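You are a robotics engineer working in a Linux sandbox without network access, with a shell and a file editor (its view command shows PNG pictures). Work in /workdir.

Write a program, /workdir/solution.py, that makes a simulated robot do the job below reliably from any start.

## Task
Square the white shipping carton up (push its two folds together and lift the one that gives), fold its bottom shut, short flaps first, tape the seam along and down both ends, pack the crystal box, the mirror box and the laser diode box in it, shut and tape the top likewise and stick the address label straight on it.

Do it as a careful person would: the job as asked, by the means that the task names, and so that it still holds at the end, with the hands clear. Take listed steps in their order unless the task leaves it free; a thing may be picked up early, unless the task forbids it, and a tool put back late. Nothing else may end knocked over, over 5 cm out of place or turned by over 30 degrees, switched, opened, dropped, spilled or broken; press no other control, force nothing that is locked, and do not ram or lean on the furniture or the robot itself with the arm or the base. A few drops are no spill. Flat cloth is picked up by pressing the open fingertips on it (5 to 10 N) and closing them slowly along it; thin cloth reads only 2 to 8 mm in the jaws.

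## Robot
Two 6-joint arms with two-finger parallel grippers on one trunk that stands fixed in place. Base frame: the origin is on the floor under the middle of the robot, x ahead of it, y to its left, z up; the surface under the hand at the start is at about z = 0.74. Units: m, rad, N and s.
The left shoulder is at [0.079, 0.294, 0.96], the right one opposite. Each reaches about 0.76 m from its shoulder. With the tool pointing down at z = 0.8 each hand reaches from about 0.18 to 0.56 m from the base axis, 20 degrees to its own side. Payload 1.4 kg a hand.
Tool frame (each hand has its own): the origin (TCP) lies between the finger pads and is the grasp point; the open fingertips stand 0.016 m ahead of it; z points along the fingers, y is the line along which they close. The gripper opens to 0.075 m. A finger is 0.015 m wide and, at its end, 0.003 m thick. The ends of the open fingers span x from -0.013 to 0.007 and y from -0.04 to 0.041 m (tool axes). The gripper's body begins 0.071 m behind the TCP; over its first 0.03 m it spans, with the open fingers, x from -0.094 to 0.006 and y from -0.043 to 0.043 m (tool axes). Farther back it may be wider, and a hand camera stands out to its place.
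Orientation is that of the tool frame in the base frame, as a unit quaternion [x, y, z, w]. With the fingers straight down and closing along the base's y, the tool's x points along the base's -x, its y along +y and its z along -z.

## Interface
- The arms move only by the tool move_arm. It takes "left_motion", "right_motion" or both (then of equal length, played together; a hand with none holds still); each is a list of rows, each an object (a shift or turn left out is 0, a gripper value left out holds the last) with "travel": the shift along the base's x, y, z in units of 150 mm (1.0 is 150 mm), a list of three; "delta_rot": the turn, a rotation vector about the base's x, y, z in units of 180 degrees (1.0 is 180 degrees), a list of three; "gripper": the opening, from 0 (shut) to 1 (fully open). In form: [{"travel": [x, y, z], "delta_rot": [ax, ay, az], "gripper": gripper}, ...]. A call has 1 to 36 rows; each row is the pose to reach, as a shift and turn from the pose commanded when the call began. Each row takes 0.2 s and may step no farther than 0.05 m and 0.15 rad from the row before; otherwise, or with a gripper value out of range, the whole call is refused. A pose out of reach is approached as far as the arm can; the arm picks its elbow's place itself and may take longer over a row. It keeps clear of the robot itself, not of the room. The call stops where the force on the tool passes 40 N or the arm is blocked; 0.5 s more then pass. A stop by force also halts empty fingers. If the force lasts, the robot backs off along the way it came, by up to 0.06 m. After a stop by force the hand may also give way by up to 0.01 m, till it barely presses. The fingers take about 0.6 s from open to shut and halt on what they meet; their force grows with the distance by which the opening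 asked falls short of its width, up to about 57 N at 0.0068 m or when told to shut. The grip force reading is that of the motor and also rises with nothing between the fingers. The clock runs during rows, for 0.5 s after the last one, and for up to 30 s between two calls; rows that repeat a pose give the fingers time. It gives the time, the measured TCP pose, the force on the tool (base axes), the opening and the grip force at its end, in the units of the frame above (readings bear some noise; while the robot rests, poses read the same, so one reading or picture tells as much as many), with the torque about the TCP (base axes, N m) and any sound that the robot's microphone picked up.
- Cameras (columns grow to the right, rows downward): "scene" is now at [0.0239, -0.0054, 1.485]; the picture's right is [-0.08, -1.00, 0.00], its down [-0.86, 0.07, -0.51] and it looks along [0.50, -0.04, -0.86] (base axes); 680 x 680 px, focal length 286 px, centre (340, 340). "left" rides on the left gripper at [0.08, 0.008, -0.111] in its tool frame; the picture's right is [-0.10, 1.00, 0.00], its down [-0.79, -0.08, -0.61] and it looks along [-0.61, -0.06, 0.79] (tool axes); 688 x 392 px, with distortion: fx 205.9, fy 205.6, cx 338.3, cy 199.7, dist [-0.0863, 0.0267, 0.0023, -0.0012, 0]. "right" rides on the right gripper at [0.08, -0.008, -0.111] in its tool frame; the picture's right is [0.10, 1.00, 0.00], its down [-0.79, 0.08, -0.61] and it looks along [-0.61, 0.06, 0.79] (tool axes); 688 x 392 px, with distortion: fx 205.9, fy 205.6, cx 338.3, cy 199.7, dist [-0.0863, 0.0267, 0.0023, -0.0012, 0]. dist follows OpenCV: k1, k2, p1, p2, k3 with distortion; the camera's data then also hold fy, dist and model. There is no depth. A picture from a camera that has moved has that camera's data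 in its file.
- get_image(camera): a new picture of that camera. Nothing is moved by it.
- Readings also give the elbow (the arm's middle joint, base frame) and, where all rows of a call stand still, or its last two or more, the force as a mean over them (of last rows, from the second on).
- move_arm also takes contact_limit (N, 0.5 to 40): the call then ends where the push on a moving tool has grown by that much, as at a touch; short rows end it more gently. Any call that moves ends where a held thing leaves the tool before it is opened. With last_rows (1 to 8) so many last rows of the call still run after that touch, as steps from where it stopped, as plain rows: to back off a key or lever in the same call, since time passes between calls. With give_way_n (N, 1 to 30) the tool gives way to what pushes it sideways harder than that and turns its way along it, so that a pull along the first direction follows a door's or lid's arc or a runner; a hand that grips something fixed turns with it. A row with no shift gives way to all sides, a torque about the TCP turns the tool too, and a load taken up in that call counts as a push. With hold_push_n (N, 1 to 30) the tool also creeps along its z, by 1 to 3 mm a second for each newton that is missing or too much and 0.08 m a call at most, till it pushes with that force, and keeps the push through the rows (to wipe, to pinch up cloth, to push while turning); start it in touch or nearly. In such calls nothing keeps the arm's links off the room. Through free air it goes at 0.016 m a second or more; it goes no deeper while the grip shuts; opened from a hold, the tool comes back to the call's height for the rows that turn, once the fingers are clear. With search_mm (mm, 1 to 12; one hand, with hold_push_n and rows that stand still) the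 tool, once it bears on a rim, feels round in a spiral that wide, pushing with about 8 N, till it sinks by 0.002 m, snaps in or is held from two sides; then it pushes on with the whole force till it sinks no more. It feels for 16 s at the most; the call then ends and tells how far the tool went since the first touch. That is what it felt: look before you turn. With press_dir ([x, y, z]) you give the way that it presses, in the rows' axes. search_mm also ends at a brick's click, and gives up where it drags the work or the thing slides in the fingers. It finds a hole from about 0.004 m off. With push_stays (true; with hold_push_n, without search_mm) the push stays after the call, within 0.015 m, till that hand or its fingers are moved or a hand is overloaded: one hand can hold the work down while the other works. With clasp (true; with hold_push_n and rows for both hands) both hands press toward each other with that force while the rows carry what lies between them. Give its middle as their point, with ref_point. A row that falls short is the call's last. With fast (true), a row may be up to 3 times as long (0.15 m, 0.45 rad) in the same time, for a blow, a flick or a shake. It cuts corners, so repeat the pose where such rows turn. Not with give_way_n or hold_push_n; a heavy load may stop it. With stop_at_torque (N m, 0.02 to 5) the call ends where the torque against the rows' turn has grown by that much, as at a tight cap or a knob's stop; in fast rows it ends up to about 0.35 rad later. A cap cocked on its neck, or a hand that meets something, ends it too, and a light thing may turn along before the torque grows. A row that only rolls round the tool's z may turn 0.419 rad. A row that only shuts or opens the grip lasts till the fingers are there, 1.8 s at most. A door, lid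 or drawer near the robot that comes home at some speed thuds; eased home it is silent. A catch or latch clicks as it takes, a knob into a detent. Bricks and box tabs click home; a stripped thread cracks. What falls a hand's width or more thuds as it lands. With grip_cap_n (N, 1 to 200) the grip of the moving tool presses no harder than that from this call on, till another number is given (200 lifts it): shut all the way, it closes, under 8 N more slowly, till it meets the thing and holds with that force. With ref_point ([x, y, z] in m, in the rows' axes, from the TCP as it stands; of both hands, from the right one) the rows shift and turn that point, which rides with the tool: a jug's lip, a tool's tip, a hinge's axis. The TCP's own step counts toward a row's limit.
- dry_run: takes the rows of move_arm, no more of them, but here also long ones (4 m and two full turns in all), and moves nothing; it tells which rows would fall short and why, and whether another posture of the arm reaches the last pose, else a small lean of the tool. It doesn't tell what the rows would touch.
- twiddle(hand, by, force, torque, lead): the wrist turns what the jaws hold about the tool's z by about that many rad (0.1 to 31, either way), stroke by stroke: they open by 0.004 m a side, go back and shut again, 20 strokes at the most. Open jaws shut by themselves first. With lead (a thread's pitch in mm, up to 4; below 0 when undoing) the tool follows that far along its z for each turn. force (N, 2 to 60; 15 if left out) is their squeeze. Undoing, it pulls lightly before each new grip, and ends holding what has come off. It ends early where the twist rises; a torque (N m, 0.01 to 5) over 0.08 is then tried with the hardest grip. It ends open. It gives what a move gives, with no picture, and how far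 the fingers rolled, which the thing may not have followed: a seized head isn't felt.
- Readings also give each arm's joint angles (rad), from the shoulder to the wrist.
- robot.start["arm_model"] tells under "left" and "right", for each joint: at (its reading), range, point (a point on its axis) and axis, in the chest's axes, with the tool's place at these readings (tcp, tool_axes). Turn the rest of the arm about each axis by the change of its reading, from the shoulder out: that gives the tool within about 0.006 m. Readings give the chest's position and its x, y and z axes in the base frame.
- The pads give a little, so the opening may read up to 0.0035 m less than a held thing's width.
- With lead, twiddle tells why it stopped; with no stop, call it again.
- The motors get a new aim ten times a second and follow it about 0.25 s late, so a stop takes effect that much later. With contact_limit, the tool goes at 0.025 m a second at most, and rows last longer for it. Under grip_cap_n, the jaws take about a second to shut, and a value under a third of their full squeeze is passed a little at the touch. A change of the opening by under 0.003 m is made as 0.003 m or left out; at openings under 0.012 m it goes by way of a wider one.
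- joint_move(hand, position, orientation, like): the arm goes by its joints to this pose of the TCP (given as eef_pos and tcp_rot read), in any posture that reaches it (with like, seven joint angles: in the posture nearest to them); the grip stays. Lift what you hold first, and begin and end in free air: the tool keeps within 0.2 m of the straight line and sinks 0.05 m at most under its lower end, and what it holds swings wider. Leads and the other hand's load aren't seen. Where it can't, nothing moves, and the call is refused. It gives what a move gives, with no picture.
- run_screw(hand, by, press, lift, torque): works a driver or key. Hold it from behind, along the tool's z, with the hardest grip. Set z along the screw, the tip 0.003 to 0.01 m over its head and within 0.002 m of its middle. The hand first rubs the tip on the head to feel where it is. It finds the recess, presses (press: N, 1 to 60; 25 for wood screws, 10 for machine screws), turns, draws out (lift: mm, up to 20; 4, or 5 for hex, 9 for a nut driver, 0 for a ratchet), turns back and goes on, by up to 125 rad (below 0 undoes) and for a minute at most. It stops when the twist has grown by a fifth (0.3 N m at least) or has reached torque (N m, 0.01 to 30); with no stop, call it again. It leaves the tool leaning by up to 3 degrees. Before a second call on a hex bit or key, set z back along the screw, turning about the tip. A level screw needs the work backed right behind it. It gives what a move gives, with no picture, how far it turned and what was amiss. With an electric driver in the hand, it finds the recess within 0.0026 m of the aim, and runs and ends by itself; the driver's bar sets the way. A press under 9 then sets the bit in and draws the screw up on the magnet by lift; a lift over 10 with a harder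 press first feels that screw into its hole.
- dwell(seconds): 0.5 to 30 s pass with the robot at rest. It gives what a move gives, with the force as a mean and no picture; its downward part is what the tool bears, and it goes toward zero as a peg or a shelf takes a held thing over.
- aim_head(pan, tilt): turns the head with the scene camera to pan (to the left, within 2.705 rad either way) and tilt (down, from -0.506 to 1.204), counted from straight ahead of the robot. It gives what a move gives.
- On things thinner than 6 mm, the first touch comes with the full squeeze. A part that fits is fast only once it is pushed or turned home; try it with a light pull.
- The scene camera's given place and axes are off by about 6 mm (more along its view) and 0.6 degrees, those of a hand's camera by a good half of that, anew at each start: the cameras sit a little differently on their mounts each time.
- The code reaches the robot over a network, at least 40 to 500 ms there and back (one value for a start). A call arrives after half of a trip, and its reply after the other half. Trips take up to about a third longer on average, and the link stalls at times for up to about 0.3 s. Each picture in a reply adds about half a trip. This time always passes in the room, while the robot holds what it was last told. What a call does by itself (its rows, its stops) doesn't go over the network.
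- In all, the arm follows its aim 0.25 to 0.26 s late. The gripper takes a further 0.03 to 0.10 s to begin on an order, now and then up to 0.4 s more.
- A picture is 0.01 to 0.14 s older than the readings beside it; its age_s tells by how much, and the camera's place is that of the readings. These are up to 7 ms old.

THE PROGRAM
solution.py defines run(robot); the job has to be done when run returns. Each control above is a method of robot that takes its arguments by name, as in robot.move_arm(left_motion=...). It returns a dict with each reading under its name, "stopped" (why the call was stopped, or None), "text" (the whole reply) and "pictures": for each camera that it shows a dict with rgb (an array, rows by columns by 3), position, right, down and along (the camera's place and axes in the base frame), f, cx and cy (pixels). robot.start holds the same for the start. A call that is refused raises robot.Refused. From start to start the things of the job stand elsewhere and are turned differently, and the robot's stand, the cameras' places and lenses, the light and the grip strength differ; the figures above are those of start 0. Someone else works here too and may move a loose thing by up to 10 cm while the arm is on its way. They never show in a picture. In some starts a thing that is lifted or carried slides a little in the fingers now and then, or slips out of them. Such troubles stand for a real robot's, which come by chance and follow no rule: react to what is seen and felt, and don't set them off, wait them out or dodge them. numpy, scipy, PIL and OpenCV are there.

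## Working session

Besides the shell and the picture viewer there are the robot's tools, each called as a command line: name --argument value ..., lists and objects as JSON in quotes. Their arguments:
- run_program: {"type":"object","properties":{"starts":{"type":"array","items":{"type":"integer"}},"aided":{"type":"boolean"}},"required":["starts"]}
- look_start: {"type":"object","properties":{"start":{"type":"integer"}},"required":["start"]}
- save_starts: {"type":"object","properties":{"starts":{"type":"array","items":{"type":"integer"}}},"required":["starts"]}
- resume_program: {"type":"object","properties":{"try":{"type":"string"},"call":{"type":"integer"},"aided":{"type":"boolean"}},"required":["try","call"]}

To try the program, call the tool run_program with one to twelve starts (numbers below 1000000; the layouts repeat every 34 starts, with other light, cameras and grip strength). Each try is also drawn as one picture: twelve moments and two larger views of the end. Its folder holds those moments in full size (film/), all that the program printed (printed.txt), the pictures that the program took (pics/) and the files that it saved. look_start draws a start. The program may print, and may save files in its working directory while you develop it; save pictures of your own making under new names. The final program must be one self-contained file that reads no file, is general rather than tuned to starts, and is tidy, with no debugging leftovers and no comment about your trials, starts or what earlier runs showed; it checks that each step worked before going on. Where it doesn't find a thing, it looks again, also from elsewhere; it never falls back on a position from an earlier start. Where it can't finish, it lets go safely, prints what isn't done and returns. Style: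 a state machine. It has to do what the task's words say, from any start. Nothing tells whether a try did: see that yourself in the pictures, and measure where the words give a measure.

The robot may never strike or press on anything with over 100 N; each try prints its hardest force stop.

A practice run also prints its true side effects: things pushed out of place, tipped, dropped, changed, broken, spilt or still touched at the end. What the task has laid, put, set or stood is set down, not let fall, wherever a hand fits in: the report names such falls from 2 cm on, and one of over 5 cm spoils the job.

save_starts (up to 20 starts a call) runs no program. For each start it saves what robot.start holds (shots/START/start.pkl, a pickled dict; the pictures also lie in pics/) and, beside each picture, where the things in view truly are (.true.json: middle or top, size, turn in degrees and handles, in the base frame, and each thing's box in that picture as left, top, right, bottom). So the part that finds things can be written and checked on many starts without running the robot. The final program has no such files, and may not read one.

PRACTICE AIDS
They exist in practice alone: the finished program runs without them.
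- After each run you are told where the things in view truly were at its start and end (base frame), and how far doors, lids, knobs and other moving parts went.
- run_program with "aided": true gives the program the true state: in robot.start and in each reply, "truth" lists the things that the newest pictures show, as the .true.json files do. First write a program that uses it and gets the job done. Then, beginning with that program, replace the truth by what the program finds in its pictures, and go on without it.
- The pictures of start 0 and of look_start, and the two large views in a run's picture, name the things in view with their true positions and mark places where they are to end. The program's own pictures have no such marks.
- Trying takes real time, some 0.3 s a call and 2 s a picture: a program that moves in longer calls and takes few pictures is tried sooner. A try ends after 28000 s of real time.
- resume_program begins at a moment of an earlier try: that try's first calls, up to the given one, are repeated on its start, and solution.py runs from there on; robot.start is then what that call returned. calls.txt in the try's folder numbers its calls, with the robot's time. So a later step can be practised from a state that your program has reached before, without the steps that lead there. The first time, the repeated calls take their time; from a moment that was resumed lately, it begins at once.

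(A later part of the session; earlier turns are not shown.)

View /workdir/pics/a.png

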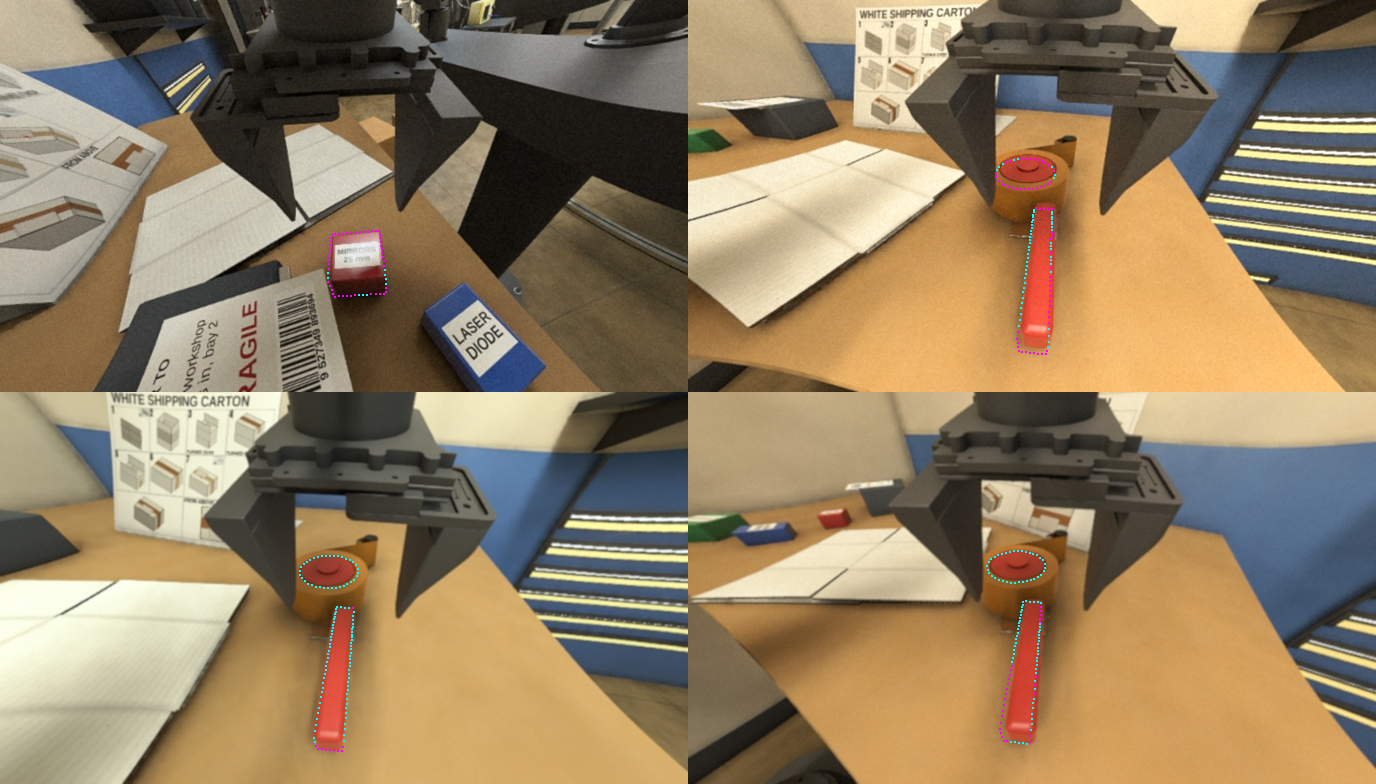

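```bash
cd /workdir; ls; ls src dev; wc -l src/*.py; cat src/00_base.py src/10_kin.py src/20_arms.py
```

```text
__pycache__
dev
pics
runs
shots
solution.py
src
start0
tab.py
dev:
aid.py
b.sh
build.py
cal1.py
cal2.py
cam.py
cm.py
core.py
dv.py
e1.py
e10.py
e11.py
e12.py
e13.py
e14.py
e15.py
e16.py
e17.py
e18.py
e19.py
e2.py
e20.py
e21.py
e3.py
e4.py
e5.py
e6.py
e7.py
e8.py
e9.py
flip.py
gun.py
harness.py
hc.py
hc10.py
hc2.py
hc3.py
hc4.py
hc5.py
hc6.py
hc7.py
hc8.py
hc9.py
k.py
mk.sh
mkr.sh
pf.py
pv.py
r1.py
s1.py
s2.py
sheet.py
tables.pkl
tables.py
tp.py
vt.py
x1.py
zl.py

src:
00_base.py
10_kin.py
20_arms.py
30_view.py
40_things.py
50_hands.py
60_job.py
   77 src/00_base.py
   62 src/10_kin.py
  169 src/20_arms.py
  206 src/30_view.py
  175 src/40_things.py
   80 src/50_hands.py
  184 src/60_job.py
  953 total
"""Sets up a shipping carton, packs three boxes in it, tapes it shut and labels it, with two arms.

Lengths are in metres and angles in degrees, except joint angles (rad). The carton's own frame has
x across the seam (away from the robot), y along the seam (to the left) and z up.
"""
import cv2
import numpy as np
from scipy.optimize import least_squares
from scipy.spatial.transform import Rotation

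X, Y, Z = np.eye(3)
TABLE = .74


def unit(v):
    return np.asarray(v, float) / np.linalg.norm(v)


def cap(v, most):
    return v * min(1., most / max(np.linalg.norm(v), 1e-9))


def wrap(angle, period=360.):
    return (angle + period / 2) % period - period / 2


def sin(angle):
    return np.sin(np.radians(angle))


def cos(angle):
    return np.cos(np.radians(angle))


def turn(rotvec):
    return Rotation.from_rotvec(rotvec).as_matrix()


def rotvec(R):
    return Rotation.from_matrix(R).as_rotvec()


def rot(axis, angle):
    return turn(unit(axis) * np.radians(angle))


def heading(v):
    return np.degrees(np.arctan2(v[1], v[0]))


def ori(yaw=0., pitch=0., roll=0.):
    """A tool orientation: the fingers point down, tipped by pitch toward the heading yaw, and rolled."""
    return rot(Z, yaw) @ rot(Y, 180 - pitch) @ rot(Z, roll)


class Frame:
    """A place on or over the table with a heading; calling it turns local coordinates into base ones."""

    def __init__(self, x, y, yaw, z=TABLE):
        self.p, self.yaw, self.R = np.array([x, y, z], float), float(yaw), rot(Z, yaw)

    def __call__(self, x, y=None, z=0.):
        return self.p + np.asarray(x if y is None else [x, y, z], float) @ self.R.T

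    def local(self, points):
        return (np.asarray(points) - self.p) @ self.R

    def raised(self, height):
        return Frame(*self.p[:2], self.yaw, self.p[2] + height)

    def off(self, other):
        return np.linalg.norm((self.p - other.p)[:2])

    @property
    def pose(self):
        return np.array([self.p[0], self.p[1], self.yaw])


# ---------------------------------------------------------------- the arms' geometry

HANDS = ('left', 'right')
SIDE = {'left': 1., 'right': -1.}
OTHER = {'left': 'right', 'right': 'left'}
LIMITS = np.array([[-2.5, 2.5], [-1.536, 2.059], [.464, 3.054], [-1.536, 1.536], [-1.536, 1.536], [-2.059, 2.059]])
STIFFNESS = np.array([80., 80., 80., 6.3, 6.3, 6.3])
UPPER_ARM, FOREARM, WRIST, ELBOW_SET = .264, .25224, .074, .24018
STRETCH = .513
WRIST_TO_TCP = np.array([.044, 0, .1662])
OPEN = .075
TIP = np.array([0, 0, .016])


def shoulder(hand):
    return np.array([.06, .3 * SIDE[hand], .96])


def joints(hand, p, R):
    """The six joint angles for a tool pose. Where it is too far, the elbow reads less than straight."""
    w = p - R @ WRIST_TO_TCP - shoulder(hand)
    swing = np.arctan2(w[1], w[0])
    c, s = np.cos(swing), np.sin(swing)
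    A = np.array([[c, s, 0], [-s, c, 0], [0, 0, 1]]) @ R
    dip = np.arctan2(-A[2, 2], A[0, 2])
    u, v = np.hypot(w[0], w[1]) - .02 - WRIST * np.cos(dip), w[2] + WRIST * np.sin(dip)
    far = np.hypot(u, v)
    d = np.clip(far, .03, STRETCH)
    lift = np.pi / 2 - np.arctan2(v, u) - np.arccos((UPPER_ARM ** 2 + d * d - FOREARM ** 2) / (2 * UPPER_ARM * d))
    bend = np.pi - np.arccos((UPPER_ARM ** 2 + FOREARM ** 2 - d * d) / (2 * UPPER_ARM * FOREARM)) + ELBOW_SET
    under = np.array([-np.sin(dip), 0, -np.cos(dip)])
    return np.array([swing, lift, bend - 10 * max(far - STRETCH, 0), dip - lift - bend + np.pi / 2,
                     np.arcsin(np.clip(A[1, 2], -1, 1)), np.arctan2(-under @ A[:, 1], under @ A[:, 0])])


def tool_pose(hand, q):
    """The tool pose at these joint angles."""
    swing, lift, bend, pitch, yaw, roll = q
    dip, fore = pitch + lift + bend - np.pi / 2, lift + bend - ELBOW_SET
    u = .02 + UPPER_ARM * np.sin(lift) + FOREARM * np.sin(fore) + WRIST * np.cos(dip)
    v = UPPER_ARM * np.cos(lift) + FOREARM * np.cos(fore) - WRIST * np.sin(dip)
    A = turn(swing * Z)
    R = A @ turn((np.pi / 2 + dip) * Y) @ turn(-yaw * X) @ turn(roll * Z)
    return shoulder(hand) + A @ [u, 0, v] + R @ WRIST_TO_TCP, R


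def sag(hand, p, R, loads):
    """How far the soft joints give at a pose under loads, each a (point, force on the tool)."""
    q = joints(hand, p, R)
    p, R = tool_pose(hand, q)
    torque = np.zeros(6)
    for i, nudge in enumerate(1e-4 * np.eye(6)):
        p1, R1 = tool_pose(hand, q + nudge)
        torque[i] = sum((p1 + R1 @ R.T @ (point - p) - point) @ force for point, force in loads) / 1e-4
    return torque / STIFFNESS


def at(point, R, grip=None, local=TIP):
    """The waypoint that brings a point of the tool to a place."""
    return np.asarray(point, float) - R @ np.asarray(local, float), R, grip


class Failed(Exception):
    """A step did not work out."""


class Arms:
    """Moves the arms through waypoints (position, orientation, opening); None keeps a value.

    Waypoints are true poses: error holds how far each arm's joints and foot are from their readings.
    The joints are soft, so each arm is aimed beyond its waypoint by a lead, which takes up loads.
    """

    def __init__(self, robot):
        self.robot, self.last = robot, robot.start
        self.error = {h: np.zeros(9) for h in HANDS}
        self.aim = {h: self.reading(h) for h in HANDS}
        self.goal = dict(self.aim)
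        self.lead = {h: np.zeros(6) for h in HANDS}
        self.grip = {h: None for h in HANDS}
        self.heard = ''

    def reading(self, hand):
        return np.array(self.last[hand + '_eef_pos']), Rotation.from_quat(self.last[hand + '_tcp_rot']).as_matrix()

    def pose(self, hand):
        p, R = tool_pose(hand, joints(hand, *self.reading(hand)) + self.error[hand][:6])
        return p + self.error[hand][6:], R

    def angles(self, hand, p, R, *_):
        """What the joints read at a true pose."""
        return joints(hand, p - self.error[hand][6:], R) - self.error[hand][:6]

    def margin(self, hand, path):
        """How far (rad) the joints stay from their limits along a path; negative where it is out of reach."""
        q = np.array([self.angles(hand, *way) for way in path])
        return min((q - LIMITS[:, 0]).min(), (LIMITS[:, 1] - q).min())

    def easiest(self, hand, paths, enough=.12):
        """The first of the paths that the arm can follow with ease, or else the one that comes nearest to that."""
        return max(paths, key=lambda path: min(self.margin(hand, path), enough))

    def point(self, hand, local):
        p, R = self.pose(hand)
        return p + R @ local

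    def gap(self, hand):
        return self.last[hand + '_finger_gap']

    def push(self, hand, local=(0, 0, 0)):
        """The force that a point of the tool exerts, judged by how far the joints stay behind their aim."""
        p, R = self.pose(hand)
        behind = joints(hand, *self.aim[hand]) - joints(hand, *self.reading(hand))
        per_newton = np.column_stack([sag(hand, p, R, [(p + R @ local, axis)]) for axis in (X, Y, Z)])
        weight = np.sqrt(STIFFNESS)
        return np.linalg.lstsq(per_newton * weight[:, None], behind * weight, rcond=None)[0]

    @staticmethod
    def lead_for(hand, way, force, local=TIP):
        """The lead with which a point of the tool exerts a force at a waypoint."""
        return sag(hand, way[0], way[1], [(way[0] + way[1] @ local, force)])

    def rest(self, seconds):
        self.last = self.robot.dwell(seconds=seconds)

    def move(self, speed=.035, spin=.12, hold=0, by_joints=False, lead=None, squeeze=None, **paths):
        """Plays the paths of one or both hands together, waypoint by waypoint. The speeds are per row of 0.2 s.

        lead gives a hand's new lead, reached at the first waypoint; a hand that isn't named in it has none.
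        """
        rows = {h: [] for h in paths}
        for i in range(max(map(len, paths.values()))):
            legs = {h: self._leg(h, path[i] if i < len(path) else (), (lead or {}).get(h, np.zeros(6)), by_joints)
                    for h, path in paths.items()}
            count = max(self._count(leg, speed, spin) for leg, _ in legs.values())
            for h, (leg, grip) in legs.items():
                rows[h] += [(*leg(k / count), grip) for k in range(1, count + 1)]
        for h in rows:
            rows[h] += [rows[h][-1]] * hold
        self._send(rows, {} if squeeze is None else {'grip_cap_n': squeeze})

    def _leg(self, hand, way, lead, by_joints):
        """The aim as a function of the progress toward a waypoint, and the opening to ask for on the way."""
        (p0, R0), lead0 = self.goal[hand], self.lead[hand]
        p, R, grip = (tuple(way) + (None,) * 3)[:3]
        p, R = p0 if p is None else np.asarray(p, float), R0 if R is None else R
        q0, q1, twist = self.angles(hand, p0, R0), self.angles(hand, p, R), rotvec(R @ R0.T)

        def leg(t):
            q = q0 + t * (q1 - q0) if by_joints else self.angles(hand, p0 + t * (p - p0), turn(t * twist) @ R0)
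            return tool_pose(hand, np.clip(q + lead0 + t * (lead - lead0), LIMITS[:, 0] + .015, LIMITS[:, 1] - .015))

        self.goal[hand], self.lead[hand] = (p, R), lead
        self.grip[hand] = self.grip[hand] if grip is None else grip
        return leg, self.grip[hand]

    @staticmethod
    def _count(leg, speed, spin):
        poses = [leg(t) for t in np.linspace(0, 1, 7)]
        return int(1 + sum(max(np.linalg.norm(b[0] - a[0]) / speed, np.linalg.norm(rotvec(b[1] @ a[1].T)) / spin)
                           for a, b in zip(poses, poses[1:])))

    def _send(self, rows, options):
        """Sends the rows in as many calls as it takes, with steps put in where one would be too long."""
        rows, interrupted = list(zip(*([(h, *row) for row in hand_rows] for h, hand_rows in rows.items()))), 0
        self.heard = ''
        while rows:
            now, call, sent = dict(self.aim), {}, 0
            for _ in range(36):
                if sent == len(rows):
                    break
                steps = [(p - now[h][0], rotvec(R @ now[h][1].T)) for h, p, R, _ in rows[sent]]
                parts = int(1 + max(max(np.linalg.norm(s) / .049, np.linalg.norm(t) / .147) for s, t in steps))
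                for (h, _, _, grip), (shift, twist) in zip(rows[sent], steps):
                    now[h] = now[h][0] + shift / parts, turn(twist / parts) @ now[h][1]
                    row = {'travel': ((now[h][0] - self.aim[h][0]) / .15).tolist(),
                           'delta_rot': (rotvec(now[h][1] @ self.aim[h][1].T) / np.pi).tolist()}
                    call.setdefault(h + '_motion', []).append(row if grip is None else {**row, 'gripper': grip / OPEN})
                sent += parts == 1
            self.last = self.robot.move_arm(**call, **options)
            self.heard += str(self.last.get('heard', ''))
            stop = self.last['stopped'] or ' '.join(k for k in self.last if 'out of reach' in k)
            if not stop:
                self.aim, rows = now, rows[sent:]
                continue
            moved = [h for h, *_ in rows[0]]
            self.aim.update({h: self.reading(h) for h in moved})
            if 'held thing' in stop and interrupted < 2:
                rows = rows[min(range(sent or 1), key=lambda i: sum(
                    np.linalg.norm(p - self.aim[h][0]) for h, p, _, _ in rows[i])):]
                interrupted += 1
                continue
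            self.slacken(*moved)
            raise Failed(f'the arm was stopped ({stop})')

    def slacken(self, *hands):
        """Takes where the hands are as their waypoints, so that the next move eases off from there."""
        for h in hands:
            self.goal[h] = self.pose(h)
            self.lead[h] = joints(h, *self.aim[h]) - joints(h, *self.reading(h))

    def track(self, most=12., again=0, speed=.015, spin=.08, **paths):
        """Follows the paths against resistance, adding to the lead what each waypoint is missed by.

        No hand is led to push with more than about `most` newtons.
        """
        for i in range(max(map(len, paths.values())) + again):
            lead = {}
            for h in paths:
                lead[h] = self.lead[h]
                if i:
                    lead[h] = lead[h] + .8 * (self.angles(h, *self.goal[h]) - joints(h, *self.reading(h)))
                    lead[h] = np.clip(lead[h] * min(1., most / max(np.linalg.norm(self.push(h)), 1e-6)), -.3, .3)
            self.move(speed, spin, lead=lead, **{h: [path[min(i, len(path) - 1)]] for h, path in paths.items()})

    def shift(self, speed=.03, **shifts):
        """Moves hands from where they are by the given shifts, one after the other, and drops their leads."""
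        self.slacken(*shifts)
        self.move(speed, **{h: [(self.goal[h][0] + s,) for s in np.reshape(shift, (-1, 3))] for h, shift in shifts.items()})

    def fingers(self, hand, grip, squeeze=None):
        self.move(hold=2, lead={hand: self.lead[hand]}, squeeze=squeeze, **{hand: [(None, None, grip)]})

    def resync(self, *hands):
        """At rest in free air the hands are where they are aimed; this clears what a stop has left over."""
        for h in hands:
            p, R = self.reading(h)
            if np.linalg.norm(p - self.aim[h][0]) > .008 or np.linalg.norm(rotvec(R @ self.aim[h][1].T)) > .035:
                self.aim[h] = p, R
                self.slacken(h)
```

```bash
cd /workdir; cat src/30_view.py src/40_things.py
```

```text
# ---------------------------------------------------------------- seeing

def ramp(value, low, high):
    return np.clip((value - low) / (high - low), 0, 1)


def sample(image, uv):
    flat = np.asarray(uv, np.float32).reshape(-1, np.shape(uv)[-2], 2)
    out = cv2.remap(image, flat[..., 0], flat[..., 1], cv2.INTER_LINEAR, borderMode=cv2.BORDER_CONSTANT)
    return out.reshape(np.shape(uv)[:-1] + image.shape[2:])


def block(x, y, z):
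    """The corners of a box with the given ranges; a single number is a half width."""
    x, y = ((-v, v) if np.isscalar(v) else v for v in (x, y))
    return np.array([[a, b, c] for a in x for b in y for c in z], float)


def disc(x, y, radius, heights):
    return np.array([[x + radius * cos(a), y + radius * sin(a), z] for a in range(0, 360, 20) for z in heights])


class Part:
    """A convex part of a thing, told by the colours inside and outside its outline.

    Where the outline runs inside the hull of `hidden`, something may cover it, and it isn't used.
    """

    def __init__(self, corners, inside, outside, hidden=None):
        self.corners, self.inside, self.outside, self.hidden = corners, inside, outside, hidden


def camera_pose(shot, mount):
    """The place and axes of a camera that is shifted and turned by mount from where it is said to be."""
    R = Rotation.from_matrix(np.column_stack([shot[k] for k in ('right', 'down', 'along')])).as_matrix()
    return np.array(shot['position']) + R @ mount[:3], R @ turn(mount[3:])


class View:
    """A picture with its camera."""

    def __init__(self, shot, p, R):
        self.shot, self.rgb, self.p, self.R = shot, np.asarray(shot['rgb'], np.float32), p, R
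        self.focal = np.array([shot['f'], shot.get('fy', shot['f'])], float)
        self.centre = np.array([shot['cx'], shot['cy']], float) - .5
        self.dist = np.array(shot.get('dist', np.zeros(5)), float)
        self.colours = {}

    def as_from(self, p, R):
        """Moves points so that they show in this view as they would from another place and axes."""
        return lambda points: self.p + (points - p) @ R @ self.R.T

    def px(self, points):
        c = (np.asarray(points) - self.p) @ self.R
        xy = c[..., :2] / np.maximum(c[..., 2:], 1e-3)
        if self.dist.any():
            k1, k2, p1, p2, k3 = self.dist
            x, y = xy[..., 0], xy[..., 1]
            r2 = x * x + y * y
            k = 1 + r2 * (k1 + r2 * (k2 + r2 * k3))
            xy = np.stack([x * k + 2 * p1 * x * y + p2 * (r2 + 2 * x * x), y * k + p1 * (r2 + 2 * y * y) + 2 * p2 * x * y], -1)
        return xy * self.focal + self.centre

    def ground(self, uv, z):
        """The points at height z that are seen at these pixels."""
        K = np.array([[self.focal[0], 0, self.centre[0]], [0, self.focal[1], self.centre[1]], [0, 0, 1]])
        xy = cv2.undistortPoints(np.asarray(uv, float).reshape(-1, 1, 2), K, self.dist).reshape(-1, 2)
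        rays = np.column_stack([xy, np.ones(len(xy))]) @ self.R.T
        return self.p + rays * ((z - self.p[2]) / rays[:, 2:])

    def sort_colours(self, white, wood):
        """Makes a map from 0 to 1 for each colour that matters, given how the card and the table look."""
        r, g, b = np.moveaxis((self.rgb + 4) / (white + 4), 2, 0)
        wr, wg, wb = (wood + 4) / (white + 4)
        pale = np.log(b / r / (wb / wr)) / np.log(wr / wb)
        tint = np.log(g / r) - (1 - np.clip(pale, -1, 1)) * np.log(wg / wr)
        neutral = ramp(pale, .35, .65) * ramp(pale, 1.6, 1.35) * ramp(abs(tint), .25, .15)
        self.colours = {
            'white': neutral * ramp(g, .42, .54),
            'dark': ramp(pale, .4, .65) * ramp(np.maximum(np.maximum(r, g), b), .5, .38) * ramp(abs(tint), .35, .2),
            'wood': ramp(pale, .6, .35) * ramp(abs(tint), .3, .2) * ramp(r / wr, .3, .45),
            'bare': ramp(abs(pale), .3, .2) * ramp(abs(tint), .12, .07) * ramp(r / wr, .55, .68),
            'tape': ramp(pale, .2, -.15) * ramp(g / r, .35, .45) * ramp(r, .25, .35),
            'red': ramp(g / r, .56, .42) * ramp(b / g, .5, .7) * ramp(r, .15, .25),
            'green': ramp(g / np.maximum(r, b), 1.15, 1.4),
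            'blue': ramp(b / np.maximum(r, g), 1.2, 1.5) * ramp(b, .2, .3),
            'any': np.ones_like(r)}
        self.colours = {k: v.astype(np.float32) for k, v in self.colours.items()}
        return self

    def map(self, colour):
        return 1 - self.colours[colour[4:]] if colour.startswith('not ') else self.colours[colour]

    def share(self, colour, points):
        """How much of the points, given in the base frame, shows this colour."""
        return float(sample(self.map(colour), self.px(points)).mean())

    def outline(self, part, place, spacing=4.):
        """Points on the part's outline, in its own frame, and the outward directions in the picture."""
        if ((place(part.corners) - self.p) @ self.R[:, 2]).min() < .01:
            return np.zeros((0, 3)), np.zeros((0, 2))
        uv = self.px(place(part.corners))
        hull = cv2.convexHull(uv.astype(np.float32), returnPoints=False)[:, 0]
        ends = np.roll(hull, -1)
        along = np.concatenate([[0], np.cumsum(np.linalg.norm(uv[ends] - uv[hull], axis=1))])
        stations = np.linspace(0, along[-1], int(np.clip(along[-1] / spacing, 24, 140)), endpoint=False) + .3
        edge = np.searchsorted(along, stations) - 1
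        t = ((stations - along[edge]) / np.diff(along)[edge])[:, None]
        a, b = part.corners[hull[edge]], part.corners[ends[edge]]
        points = a + t * (b - a)
        here = self.px(place(points))
        normals = (self.px(place(points + .01 * (b - a))) - here)[:, ::-1] * [1, -1]
        normals /= np.linalg.norm(normals, axis=1)[:, None]
        normals *= np.sign(((here - uv.mean(0)) * normals).sum(1))[:, None]
        free = ((here > 0) & (here < self.rgb.shape[1::-1])).all(1)
        if part.hidden is not None:
            cover = cv2.convexHull(self.px(place(part.hidden)).astype(np.float32))
            free &= [cv2.pointPolygonTest(cover, tuple(map(float, q)), False) < 0 for q in here + 1.5 * normals]
        return points[free], normals[free]

    def edges(self, part, uv, normals, reach):
        """For each outline point, the part's edge within reach along the normal, and whether there is one."""
        steps = np.arange(-reach - 2.5, reach + 2.51, .5)
        lines = uv[:, None] + steps[None, :, None] * normals[:, None]
        across = normals[:, None, ::-1] * [1, -1]
        rgb = sum(sample(self.rgb, lines + k * across) for k in (-1, 0, 1)) / 3
        strength = np.linalg.norm(rgb[:, 7:-3] - rgb[:, 3:-7], axis=2)
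        if self.colours:
            inside, outside = sample(self.map(part.inside), lines), sample(self.map(part.outside), lines)
            fitting = np.maximum(inside[:, :-10], inside[:, 2:-8]) * np.maximum(outside[:, 10:], outside[:, 8:-2])
        else:
            fitting = np.ones_like(strength)
        steps, best = steps[5:-5], (strength * fitting).argmax(1)
        peak = np.take_along_axis(strength, best[:, None], 1)
        weight = np.maximum(strength - .6 * peak, 0) * (abs(steps - steps[best][:, None]) < 1.6)
        offset = (weight * steps).sum(1) / (weight.sum(1) + 1e-9)
        found = (peak[:, 0] > 12) & (fitting[np.arange(len(best)), best] > .4) & (abs(offset) < reach - .4)
        return uv + offset[:, None] * normals, found

    def locate(self, parts, near, radius, turns, step=.008, gap=3.):
        """Finds a thing that stands within radius of a place, turned by one of the angles from it.

        Gives its frame and the share of its outline that was found.
        """
        grid = np.arange(-radius, radius + 1e-9, step)
        shifts = np.array([[x, y, 0] for x in grid for y in grid if np.hypot(x, y) <= radius + step])
        soft = {k: cv2.blur(self.map(k), (3, 3)) for part in parts for k in (part.inside, part.outside)}
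        candidates = []
        for angle in turns:
            frame, score = Frame(*near.p[:2], near.yaw + angle), np.zeros(len(shifts))
            for part in parts:
                points, normals = self.outline(part, frame, 9.)
                if len(points):
                    uv = self.px(frame(points) + shifts[:, None])
                    score += (sample(soft[part.inside], uv - gap * normals) * sample(soft[part.outside], uv + gap * normals)).sum(1)
            candidates.append((score.max(), frame.pose + shifts[score.argmax()]))
        candidates.sort(key=lambda c: -c[0])
        pose, share = max((fit([(self, parts, lambda v: Frame(*v))], guess, [.03, .03, 15]) for _, guess in candidates[:3]),
                          key=lambda fitted: fitted[1])
        return Frame(*pose), share

    def patches(self, colour, z, least_area):
        """The middles, at height z, of the patches of a colour that lie within the arms' range, largest first."""
        count, _, stats, middles = cv2.connectedComponentsWithStats((self.colours[colour] > .5).astype(np.uint8))
        found = []
        for size, middle in zip(stats[1:, cv2.CC_STAT_AREA], middles[1:]):
            point = self.ground(middle, z)[0]
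            area = size * ((point - self.p) @ self.R[:, 2]) ** 2 / self.focal.prod()
            if area > least_area and min(np.linalg.norm((point - shoulder(h))[:2]) for h in HANDS) < .75:
                found.append((area, point))
        return sorted(found, key=lambda patch: -patch[0])



def fit(cases, guess, spread, reaches=(6, 4, 2.5)):
    """Refines the numbers for which, in each case (view, parts, place), place(numbers) lays the parts on their edges.

    Gives the numbers and the share of the outlines that was found.
    """
    values, spread, share = np.array(guess, float), np.array(spread, float), 0.
    for reach in reaches:
        seen, total = [], 0
        for view, parts, place in cases:
            marked, placed = [np.zeros((0, 7))], place(values)
            for part in parts:
                points, normals = view.outline(part, placed)
                if len(points):
                    marks, found = view.edges(part, view.px(placed(points)), normals, reach)
                    marked.append(np.column_stack([points, normals, marks])[found])
                total += len(points)
            seen.append(np.concatenate(marked))
        if sum(map(len, seen)) < 6:
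            return values, 0.

        def misses(v):
            return np.concatenate([((view.px(place(v)(s[:, :3])) - s[:, 5:]) * s[:, 3:5]).sum(1)
                                   for (view, _, place), s in zip(cases, seen)])

        def costs(v):
            miss = misses(v) * 6 / reach
            return np.append(np.sign(miss) * np.sqrt(np.log1p(miss ** 2)), (v - guess) / spread)

        values = least_squares(costs, values, x_scale=spread, max_nfev=20).x
        share = np.sum(abs(misses(values)) < 1.2) / total
    return values, share

# ---------------------------------------------------------------- the things

PLATFORM = block((-.0705, .1555), .4047, (.893,))
LONG, WIDE, WALL, FLAP = .1115, .078, .051, .075
BOXES = {'mirror box': ('red', (.05, .05, .035)), 'laser diode box': ('blue', (.065, .045, .03)),
         'crystal box': ('green', (.085, .04, .035))}
FLAT_HALF, FLAT_SHIFT = np.array([.1268, .1833]), .0745
FLAT = [Part(block(*FLAT_HALF, (.0075,)) - block(0, FLAT_HALF[1], (0,))[:, 1:2] * .016 * Z, 'white', 'wood')]
FINGERS = [np.array([[.005, -.001, .016], [.005, .0025, .016], [-.035, 0, -.02], [.006, .0095, -.02]]) * [1, side, 1]
           + side * OPEN / 2 * Y for side in (1, -1)]
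HAND_SHAPE = np.array([[x, side * y, z] for side in (1, -1) for x, y, z in (
    (.007, .041, .016), (-.013, .041, .016), (.006, .05, -.02), (-.045, .04, -.02), (.006, .064, -.055),
    (-.07, .042, -.045), (-.094, .043, -.071), (-.094, 0, -.071), (.095, .02, -.1))])
GUN_SHAPE = block((-.06, .25), (-.045, .085), (0, .058))
FEEDER_SHAPE = block((-.06, .085), .06, (0, .076))
GUN = [Part(block((-.058, .07), (-.008, .012), (.013, .041)), 'red', 'not red'),
       Part(disc(.13, .029, .039, (.05,)), 'red', 'not red')]
LABEL_HALF, LABEL_HEIGHT = np.array([.057, .038]), .075
FEEDER = [Part(block((-.06, .055), LABEL_HALF[1], (LABEL_HEIGHT,)), 'white', 'not white'),
          Part(block((-.025, .083), .059, (0, .071)), 'dark', 'wood', block(*LABEL_HALF + .007, (LABEL_HEIGHT,)))]


def box_parts(name):
    colour, (length, width, height) = BOXES[name]
    return [Part(block(length / 2, width / 2, (0, height)), colour, 'not ' + colour)]


def lying_parts(opening=90, bottom_shut=False):
    """The carton on a long wall, with its end walls raised by the angle opening."""
    lower = block((-WALL - FLAP, WALL + .003 if bottom_shut else WALL + FLAP), LONG, (.002,))
    upper = lower + (2 * WIDE - .004) * np.array([0, -cos(opening), sin(opening)])
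    return [Part(np.vstack([lower, upper]), 'white', 'wood')]


def standing_parts(rim, flaps):
    """The carton with its upper hinges at height rim; its upper flaps are 'up', 'shut' or 'loose'."""
    body, whole = block(WIDE, LONG, (0, rim)), block(WIDE, LONG, (0, rim + FLAP))
    return [Part(whole if flaps == 'up' else body, 'white', 'wood', whole if flaps == 'loose' else None)]


def carry(p, R, old, new):
    """Where a pose gets to that rides with a tool from its old pose to a new one."""
    return new[0] + new[1] @ old[1].T @ (p - old[0]), new[1] @ old[1].T @ R


class Eyes:
    """Takes pictures. The scene camera is trued on the robot's own platform, and the hands on what that camera sees."""

    def __init__(self, robot, arms):
        self.robot, self.arms, self.white, self.wood = robot, arms, None, None
        self.mount = {camera: np.zeros(6) for camera in ('scene', *HANDS)}

    def look(self, camera='scene'):
        shot = self.robot.get_image(camera=camera)['pictures'][camera]
        p, R = camera_pose(shot, self.mount[camera])
        if camera in HANDS:
            p, R = carry(p, R, self.arms.reading(camera), self.arms.pose(camera))
        view = View(shot, p, R)
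        return view if self.white is None else view.sort_colours(self.white, self.wood)

    def true_hand(self, hand, lookouts, landmarks):
        """Finds the arm's error and its camera's mount from how the landmarks and the fingers look from several poses."""
        cases = []
        for way in lookouts:
            self.arms.move(by_joints=True, hold=1, **{hand: [(*way, OPEN)]})
            view, (p, R) = self.look(hand), self.arms.reading(hand)

            def room(v, view=view, said=(p, R), q=joints(hand, p, R)):
                place, axes = tool_pose(hand, q + v[:6])
                return view.as_from(*carry(*camera_pose(view.shot, v[9:]), said, (place + v[6:9], axes)))

            cases += [(view, landmarks, room), (view, [Part(p + finger @ R.T, 'dark', 'not dark') for finger in FINGERS],
                                                lambda v, view=view: view.as_from(*camera_pose(view.shot, v[9:])))]
        values, share = fit(cases, np.zeros(15), np.repeat([.015, .07, .015, .004, .005], 3), (30, 18, 12, 8, 5, 3, 2.5))
        if share < .22:
            raise Failed(f"the {hand} hand's pictures don't agree with the scene camera's")
        self.arms.error[hand], self.mount[hand] = values[:9], values[9:]
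        self.arms.slacken(hand)

    def true_scene(self):
        """Finds the scene camera's mount and learns the colours of the card and the table; gives the picture it took."""
        self.white = None
        view = self.look()
        mount, share = fit([(view, [Part(PLATFORM, 'any', 'any')], lambda v: view.as_from(*camera_pose(view.shot, v)))],
                           np.zeros(6), [.006, .006, .012, .01, .01, .01], (12, 6, 3, 2.5))
        if share > .45:
            self.mount['scene'], view = mount, View(view.shot, *camera_pose(view.shot, mount))
        spots = np.array([[x, y, TABLE] for x in np.arange(.3, .58, .01) for y in np.arange(-.45, .3, .01)])
        rgb = sample(view.rgb, view.px(spots))
        r, g, b = rgb.T + 1
        wood = rgb[(b < .6 * r) & (g > .55 * r) & (g < .88 * r)]
        white = rgb[(b > .66 * r) & (b < 1.1 * r) & (g > np.median(wood[:, 1]))] if len(wood) else []
        if min(len(wood), len(white)) < 20:
            raise Failed('the table with the carton is not in view')
        self.white, self.wood = np.median(white, axis=0), np.median(wood, axis=0)
        return view.sort_colours(self.white, self.wood)


def find_flat(view):
    """The flat carton's middle, its x across the flaps and its y toward the upper layer's short panel."""
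    found = [view.locate(FLAT, Frame(*point[:2], 0), .06, range(0, 180, 6), .012, 4.)
             for _, point in view.patches('white', TABLE, .02)[:4]]
    if not found or max(share for _, share in found) < .6:
        found.append(view.locate(FLAT, Frame(.42, -.15, 0), .25, range(0, 180, 6), .012, 4.))
    frame, share = max(found, key=lambda f: f[1])
    if share < .35:
        return None
    slit = []
    for side in (1, -1):
        strip = [[x, side * y, .01] for y in np.arange(.018, .052, .002) for x in np.r_[-.115:-.06:.006, .06:.115:.006]]
        grey = sample(view.rgb, view.px(frame(strip)))[:, 1].reshape(17, -1).mean(1)
        slit.append(np.median(grey) - grey.min())
    guess = [*frame.p[:2], wrap(frame.yaw + (0 if slit[0] > slit[1] else 180))]
    return Frame(*fit([(view, FLAT, lambda v: Frame(*v))], guess, [.03, .03, 15], (3, 2.5))[0])


def find_box(view, name, gun):
    colour, (length, width, height) = BOXES[name]
    found = [view.locate(box_parts(name), Frame(*point[:2], 0), .03, range(0, 180, 10), .004, 1.5)
             for area, point in view.patches(colour, TABLE + .7 * height, 2e-4)
             if area < 2 * length * width and np.linalg.norm(gun.local(point) * [.45, 1, 0] - [.025, .01, 0]) > .06][:5]
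    frame, share = max(found, key=lambda f: f[1], default=(None, 0))
    return frame if share > .5 else None


def find_gun(view):
    """The middle of the tape gun's handle, with x toward its head."""
    found = [view.locate(GUN, Frame(*point[:2], 0), .05, range(0, 360, 8), .007, 2.)
             for _, point in view.patches('red', TABLE + .04, .0012)[:3]]
    frame, share = max(found, key=lambda f: f[1], default=(None, 0))
    return frame if share > .45 else None


def find_label(view):
    """The label on its feeder, with x from its free end into the feeder."""
    found = [view.locate(FEEDER, Frame(*point[:2], 0), .03, range(0, 360, 8), .005, 2.)
             for area, point in view.patches('white', TABLE + LABEL_HEIGHT, .002) if area < .015][:5]
    frame, share = max(found, key=lambda f: f[1], default=(None, 0))
    return frame if share > .45 else None



def refine(view, parts, frame, least=.35):
    """The frame of a thing that is expected at about this one, or None if it isn't there."""
    pose, share = fit([(view, parts, lambda v: Frame(*v))], frame.pose, [.015, .015, 8], (14, 8, 4, 2.5))
    return Frame(*pose) if share > least and Frame(*pose).off(frame) < .025 else None


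def free_table(view, movable):
    """Gives a function that tells how far points are from the table's edges and from whatever stands on it.

    What lies within the movable sets of corners counts as bare table.
    """
    shades = np.log(cv2.GaussianBlur(view.rgb, (0, 0), 1.2) + 8)
    even = np.linalg.norm(cv2.morphologyEx(shades, cv2.MORPH_GRADIENT, np.ones((3, 3))), axis=2) < .15
    _, labels = cv2.connectedComponents((even & (view.colours['bare'] > .4)).astype(np.uint8), connectivity=4)
    grid = np.stack(np.meshgrid(np.arange(-.4, 1., .005), np.arange(-1., .8, .005), [TABLE], indexing='ij'), -1)[:, :, 0]
    pixels = np.clip(view.px(grid).round().astype(int), 0, np.array(labels.shape[::-1]) - 1)
    near = labels[pixels[130:220, 100:260, 1], pixels[130:220, 100:260, 0]]
    bare = (labels == np.bincount(near[near > 0]).argmax()).astype(np.uint8)
    table = cv2.fillConvexPoly(np.zeros_like(bare), cv2.convexHull(cv2.findNonZero(bare)), 1)
    for corners in movable:
        hull = cv2.convexHull(view.px(corners).astype(np.int32))
        cv2.polylines(cv2.fillConvexPoly(bare, hull, 1), [hull], True, 1, 18)
    bare = cv2.morphologyEx(bare, cv2.MORPH_CLOSE, np.ones((5, 5))) & table
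    distance = .005 * cv2.distanceTransform(bare[pixels[..., 1], pixels[..., 0]], cv2.DIST_L2, 5)
    return lambda points: sample(distance, ((np.reshape(points, (-1, 3)) - grid[0, 0]) / .005)[:, 1::-1])


def clearance(path, solids):
    """How far the open hand stays from solids, each a frame and its corners, at the waypoints of a path."""
    points = np.concatenate([p + HAND_SHAPE @ R.T for p, R, *_ in path])
    return min((np.maximum(corners.min(0) - frame.local(points), frame.local(points) - corners.max(0)).max(1).min()
                for frame, corners in solids), default=1.)
```

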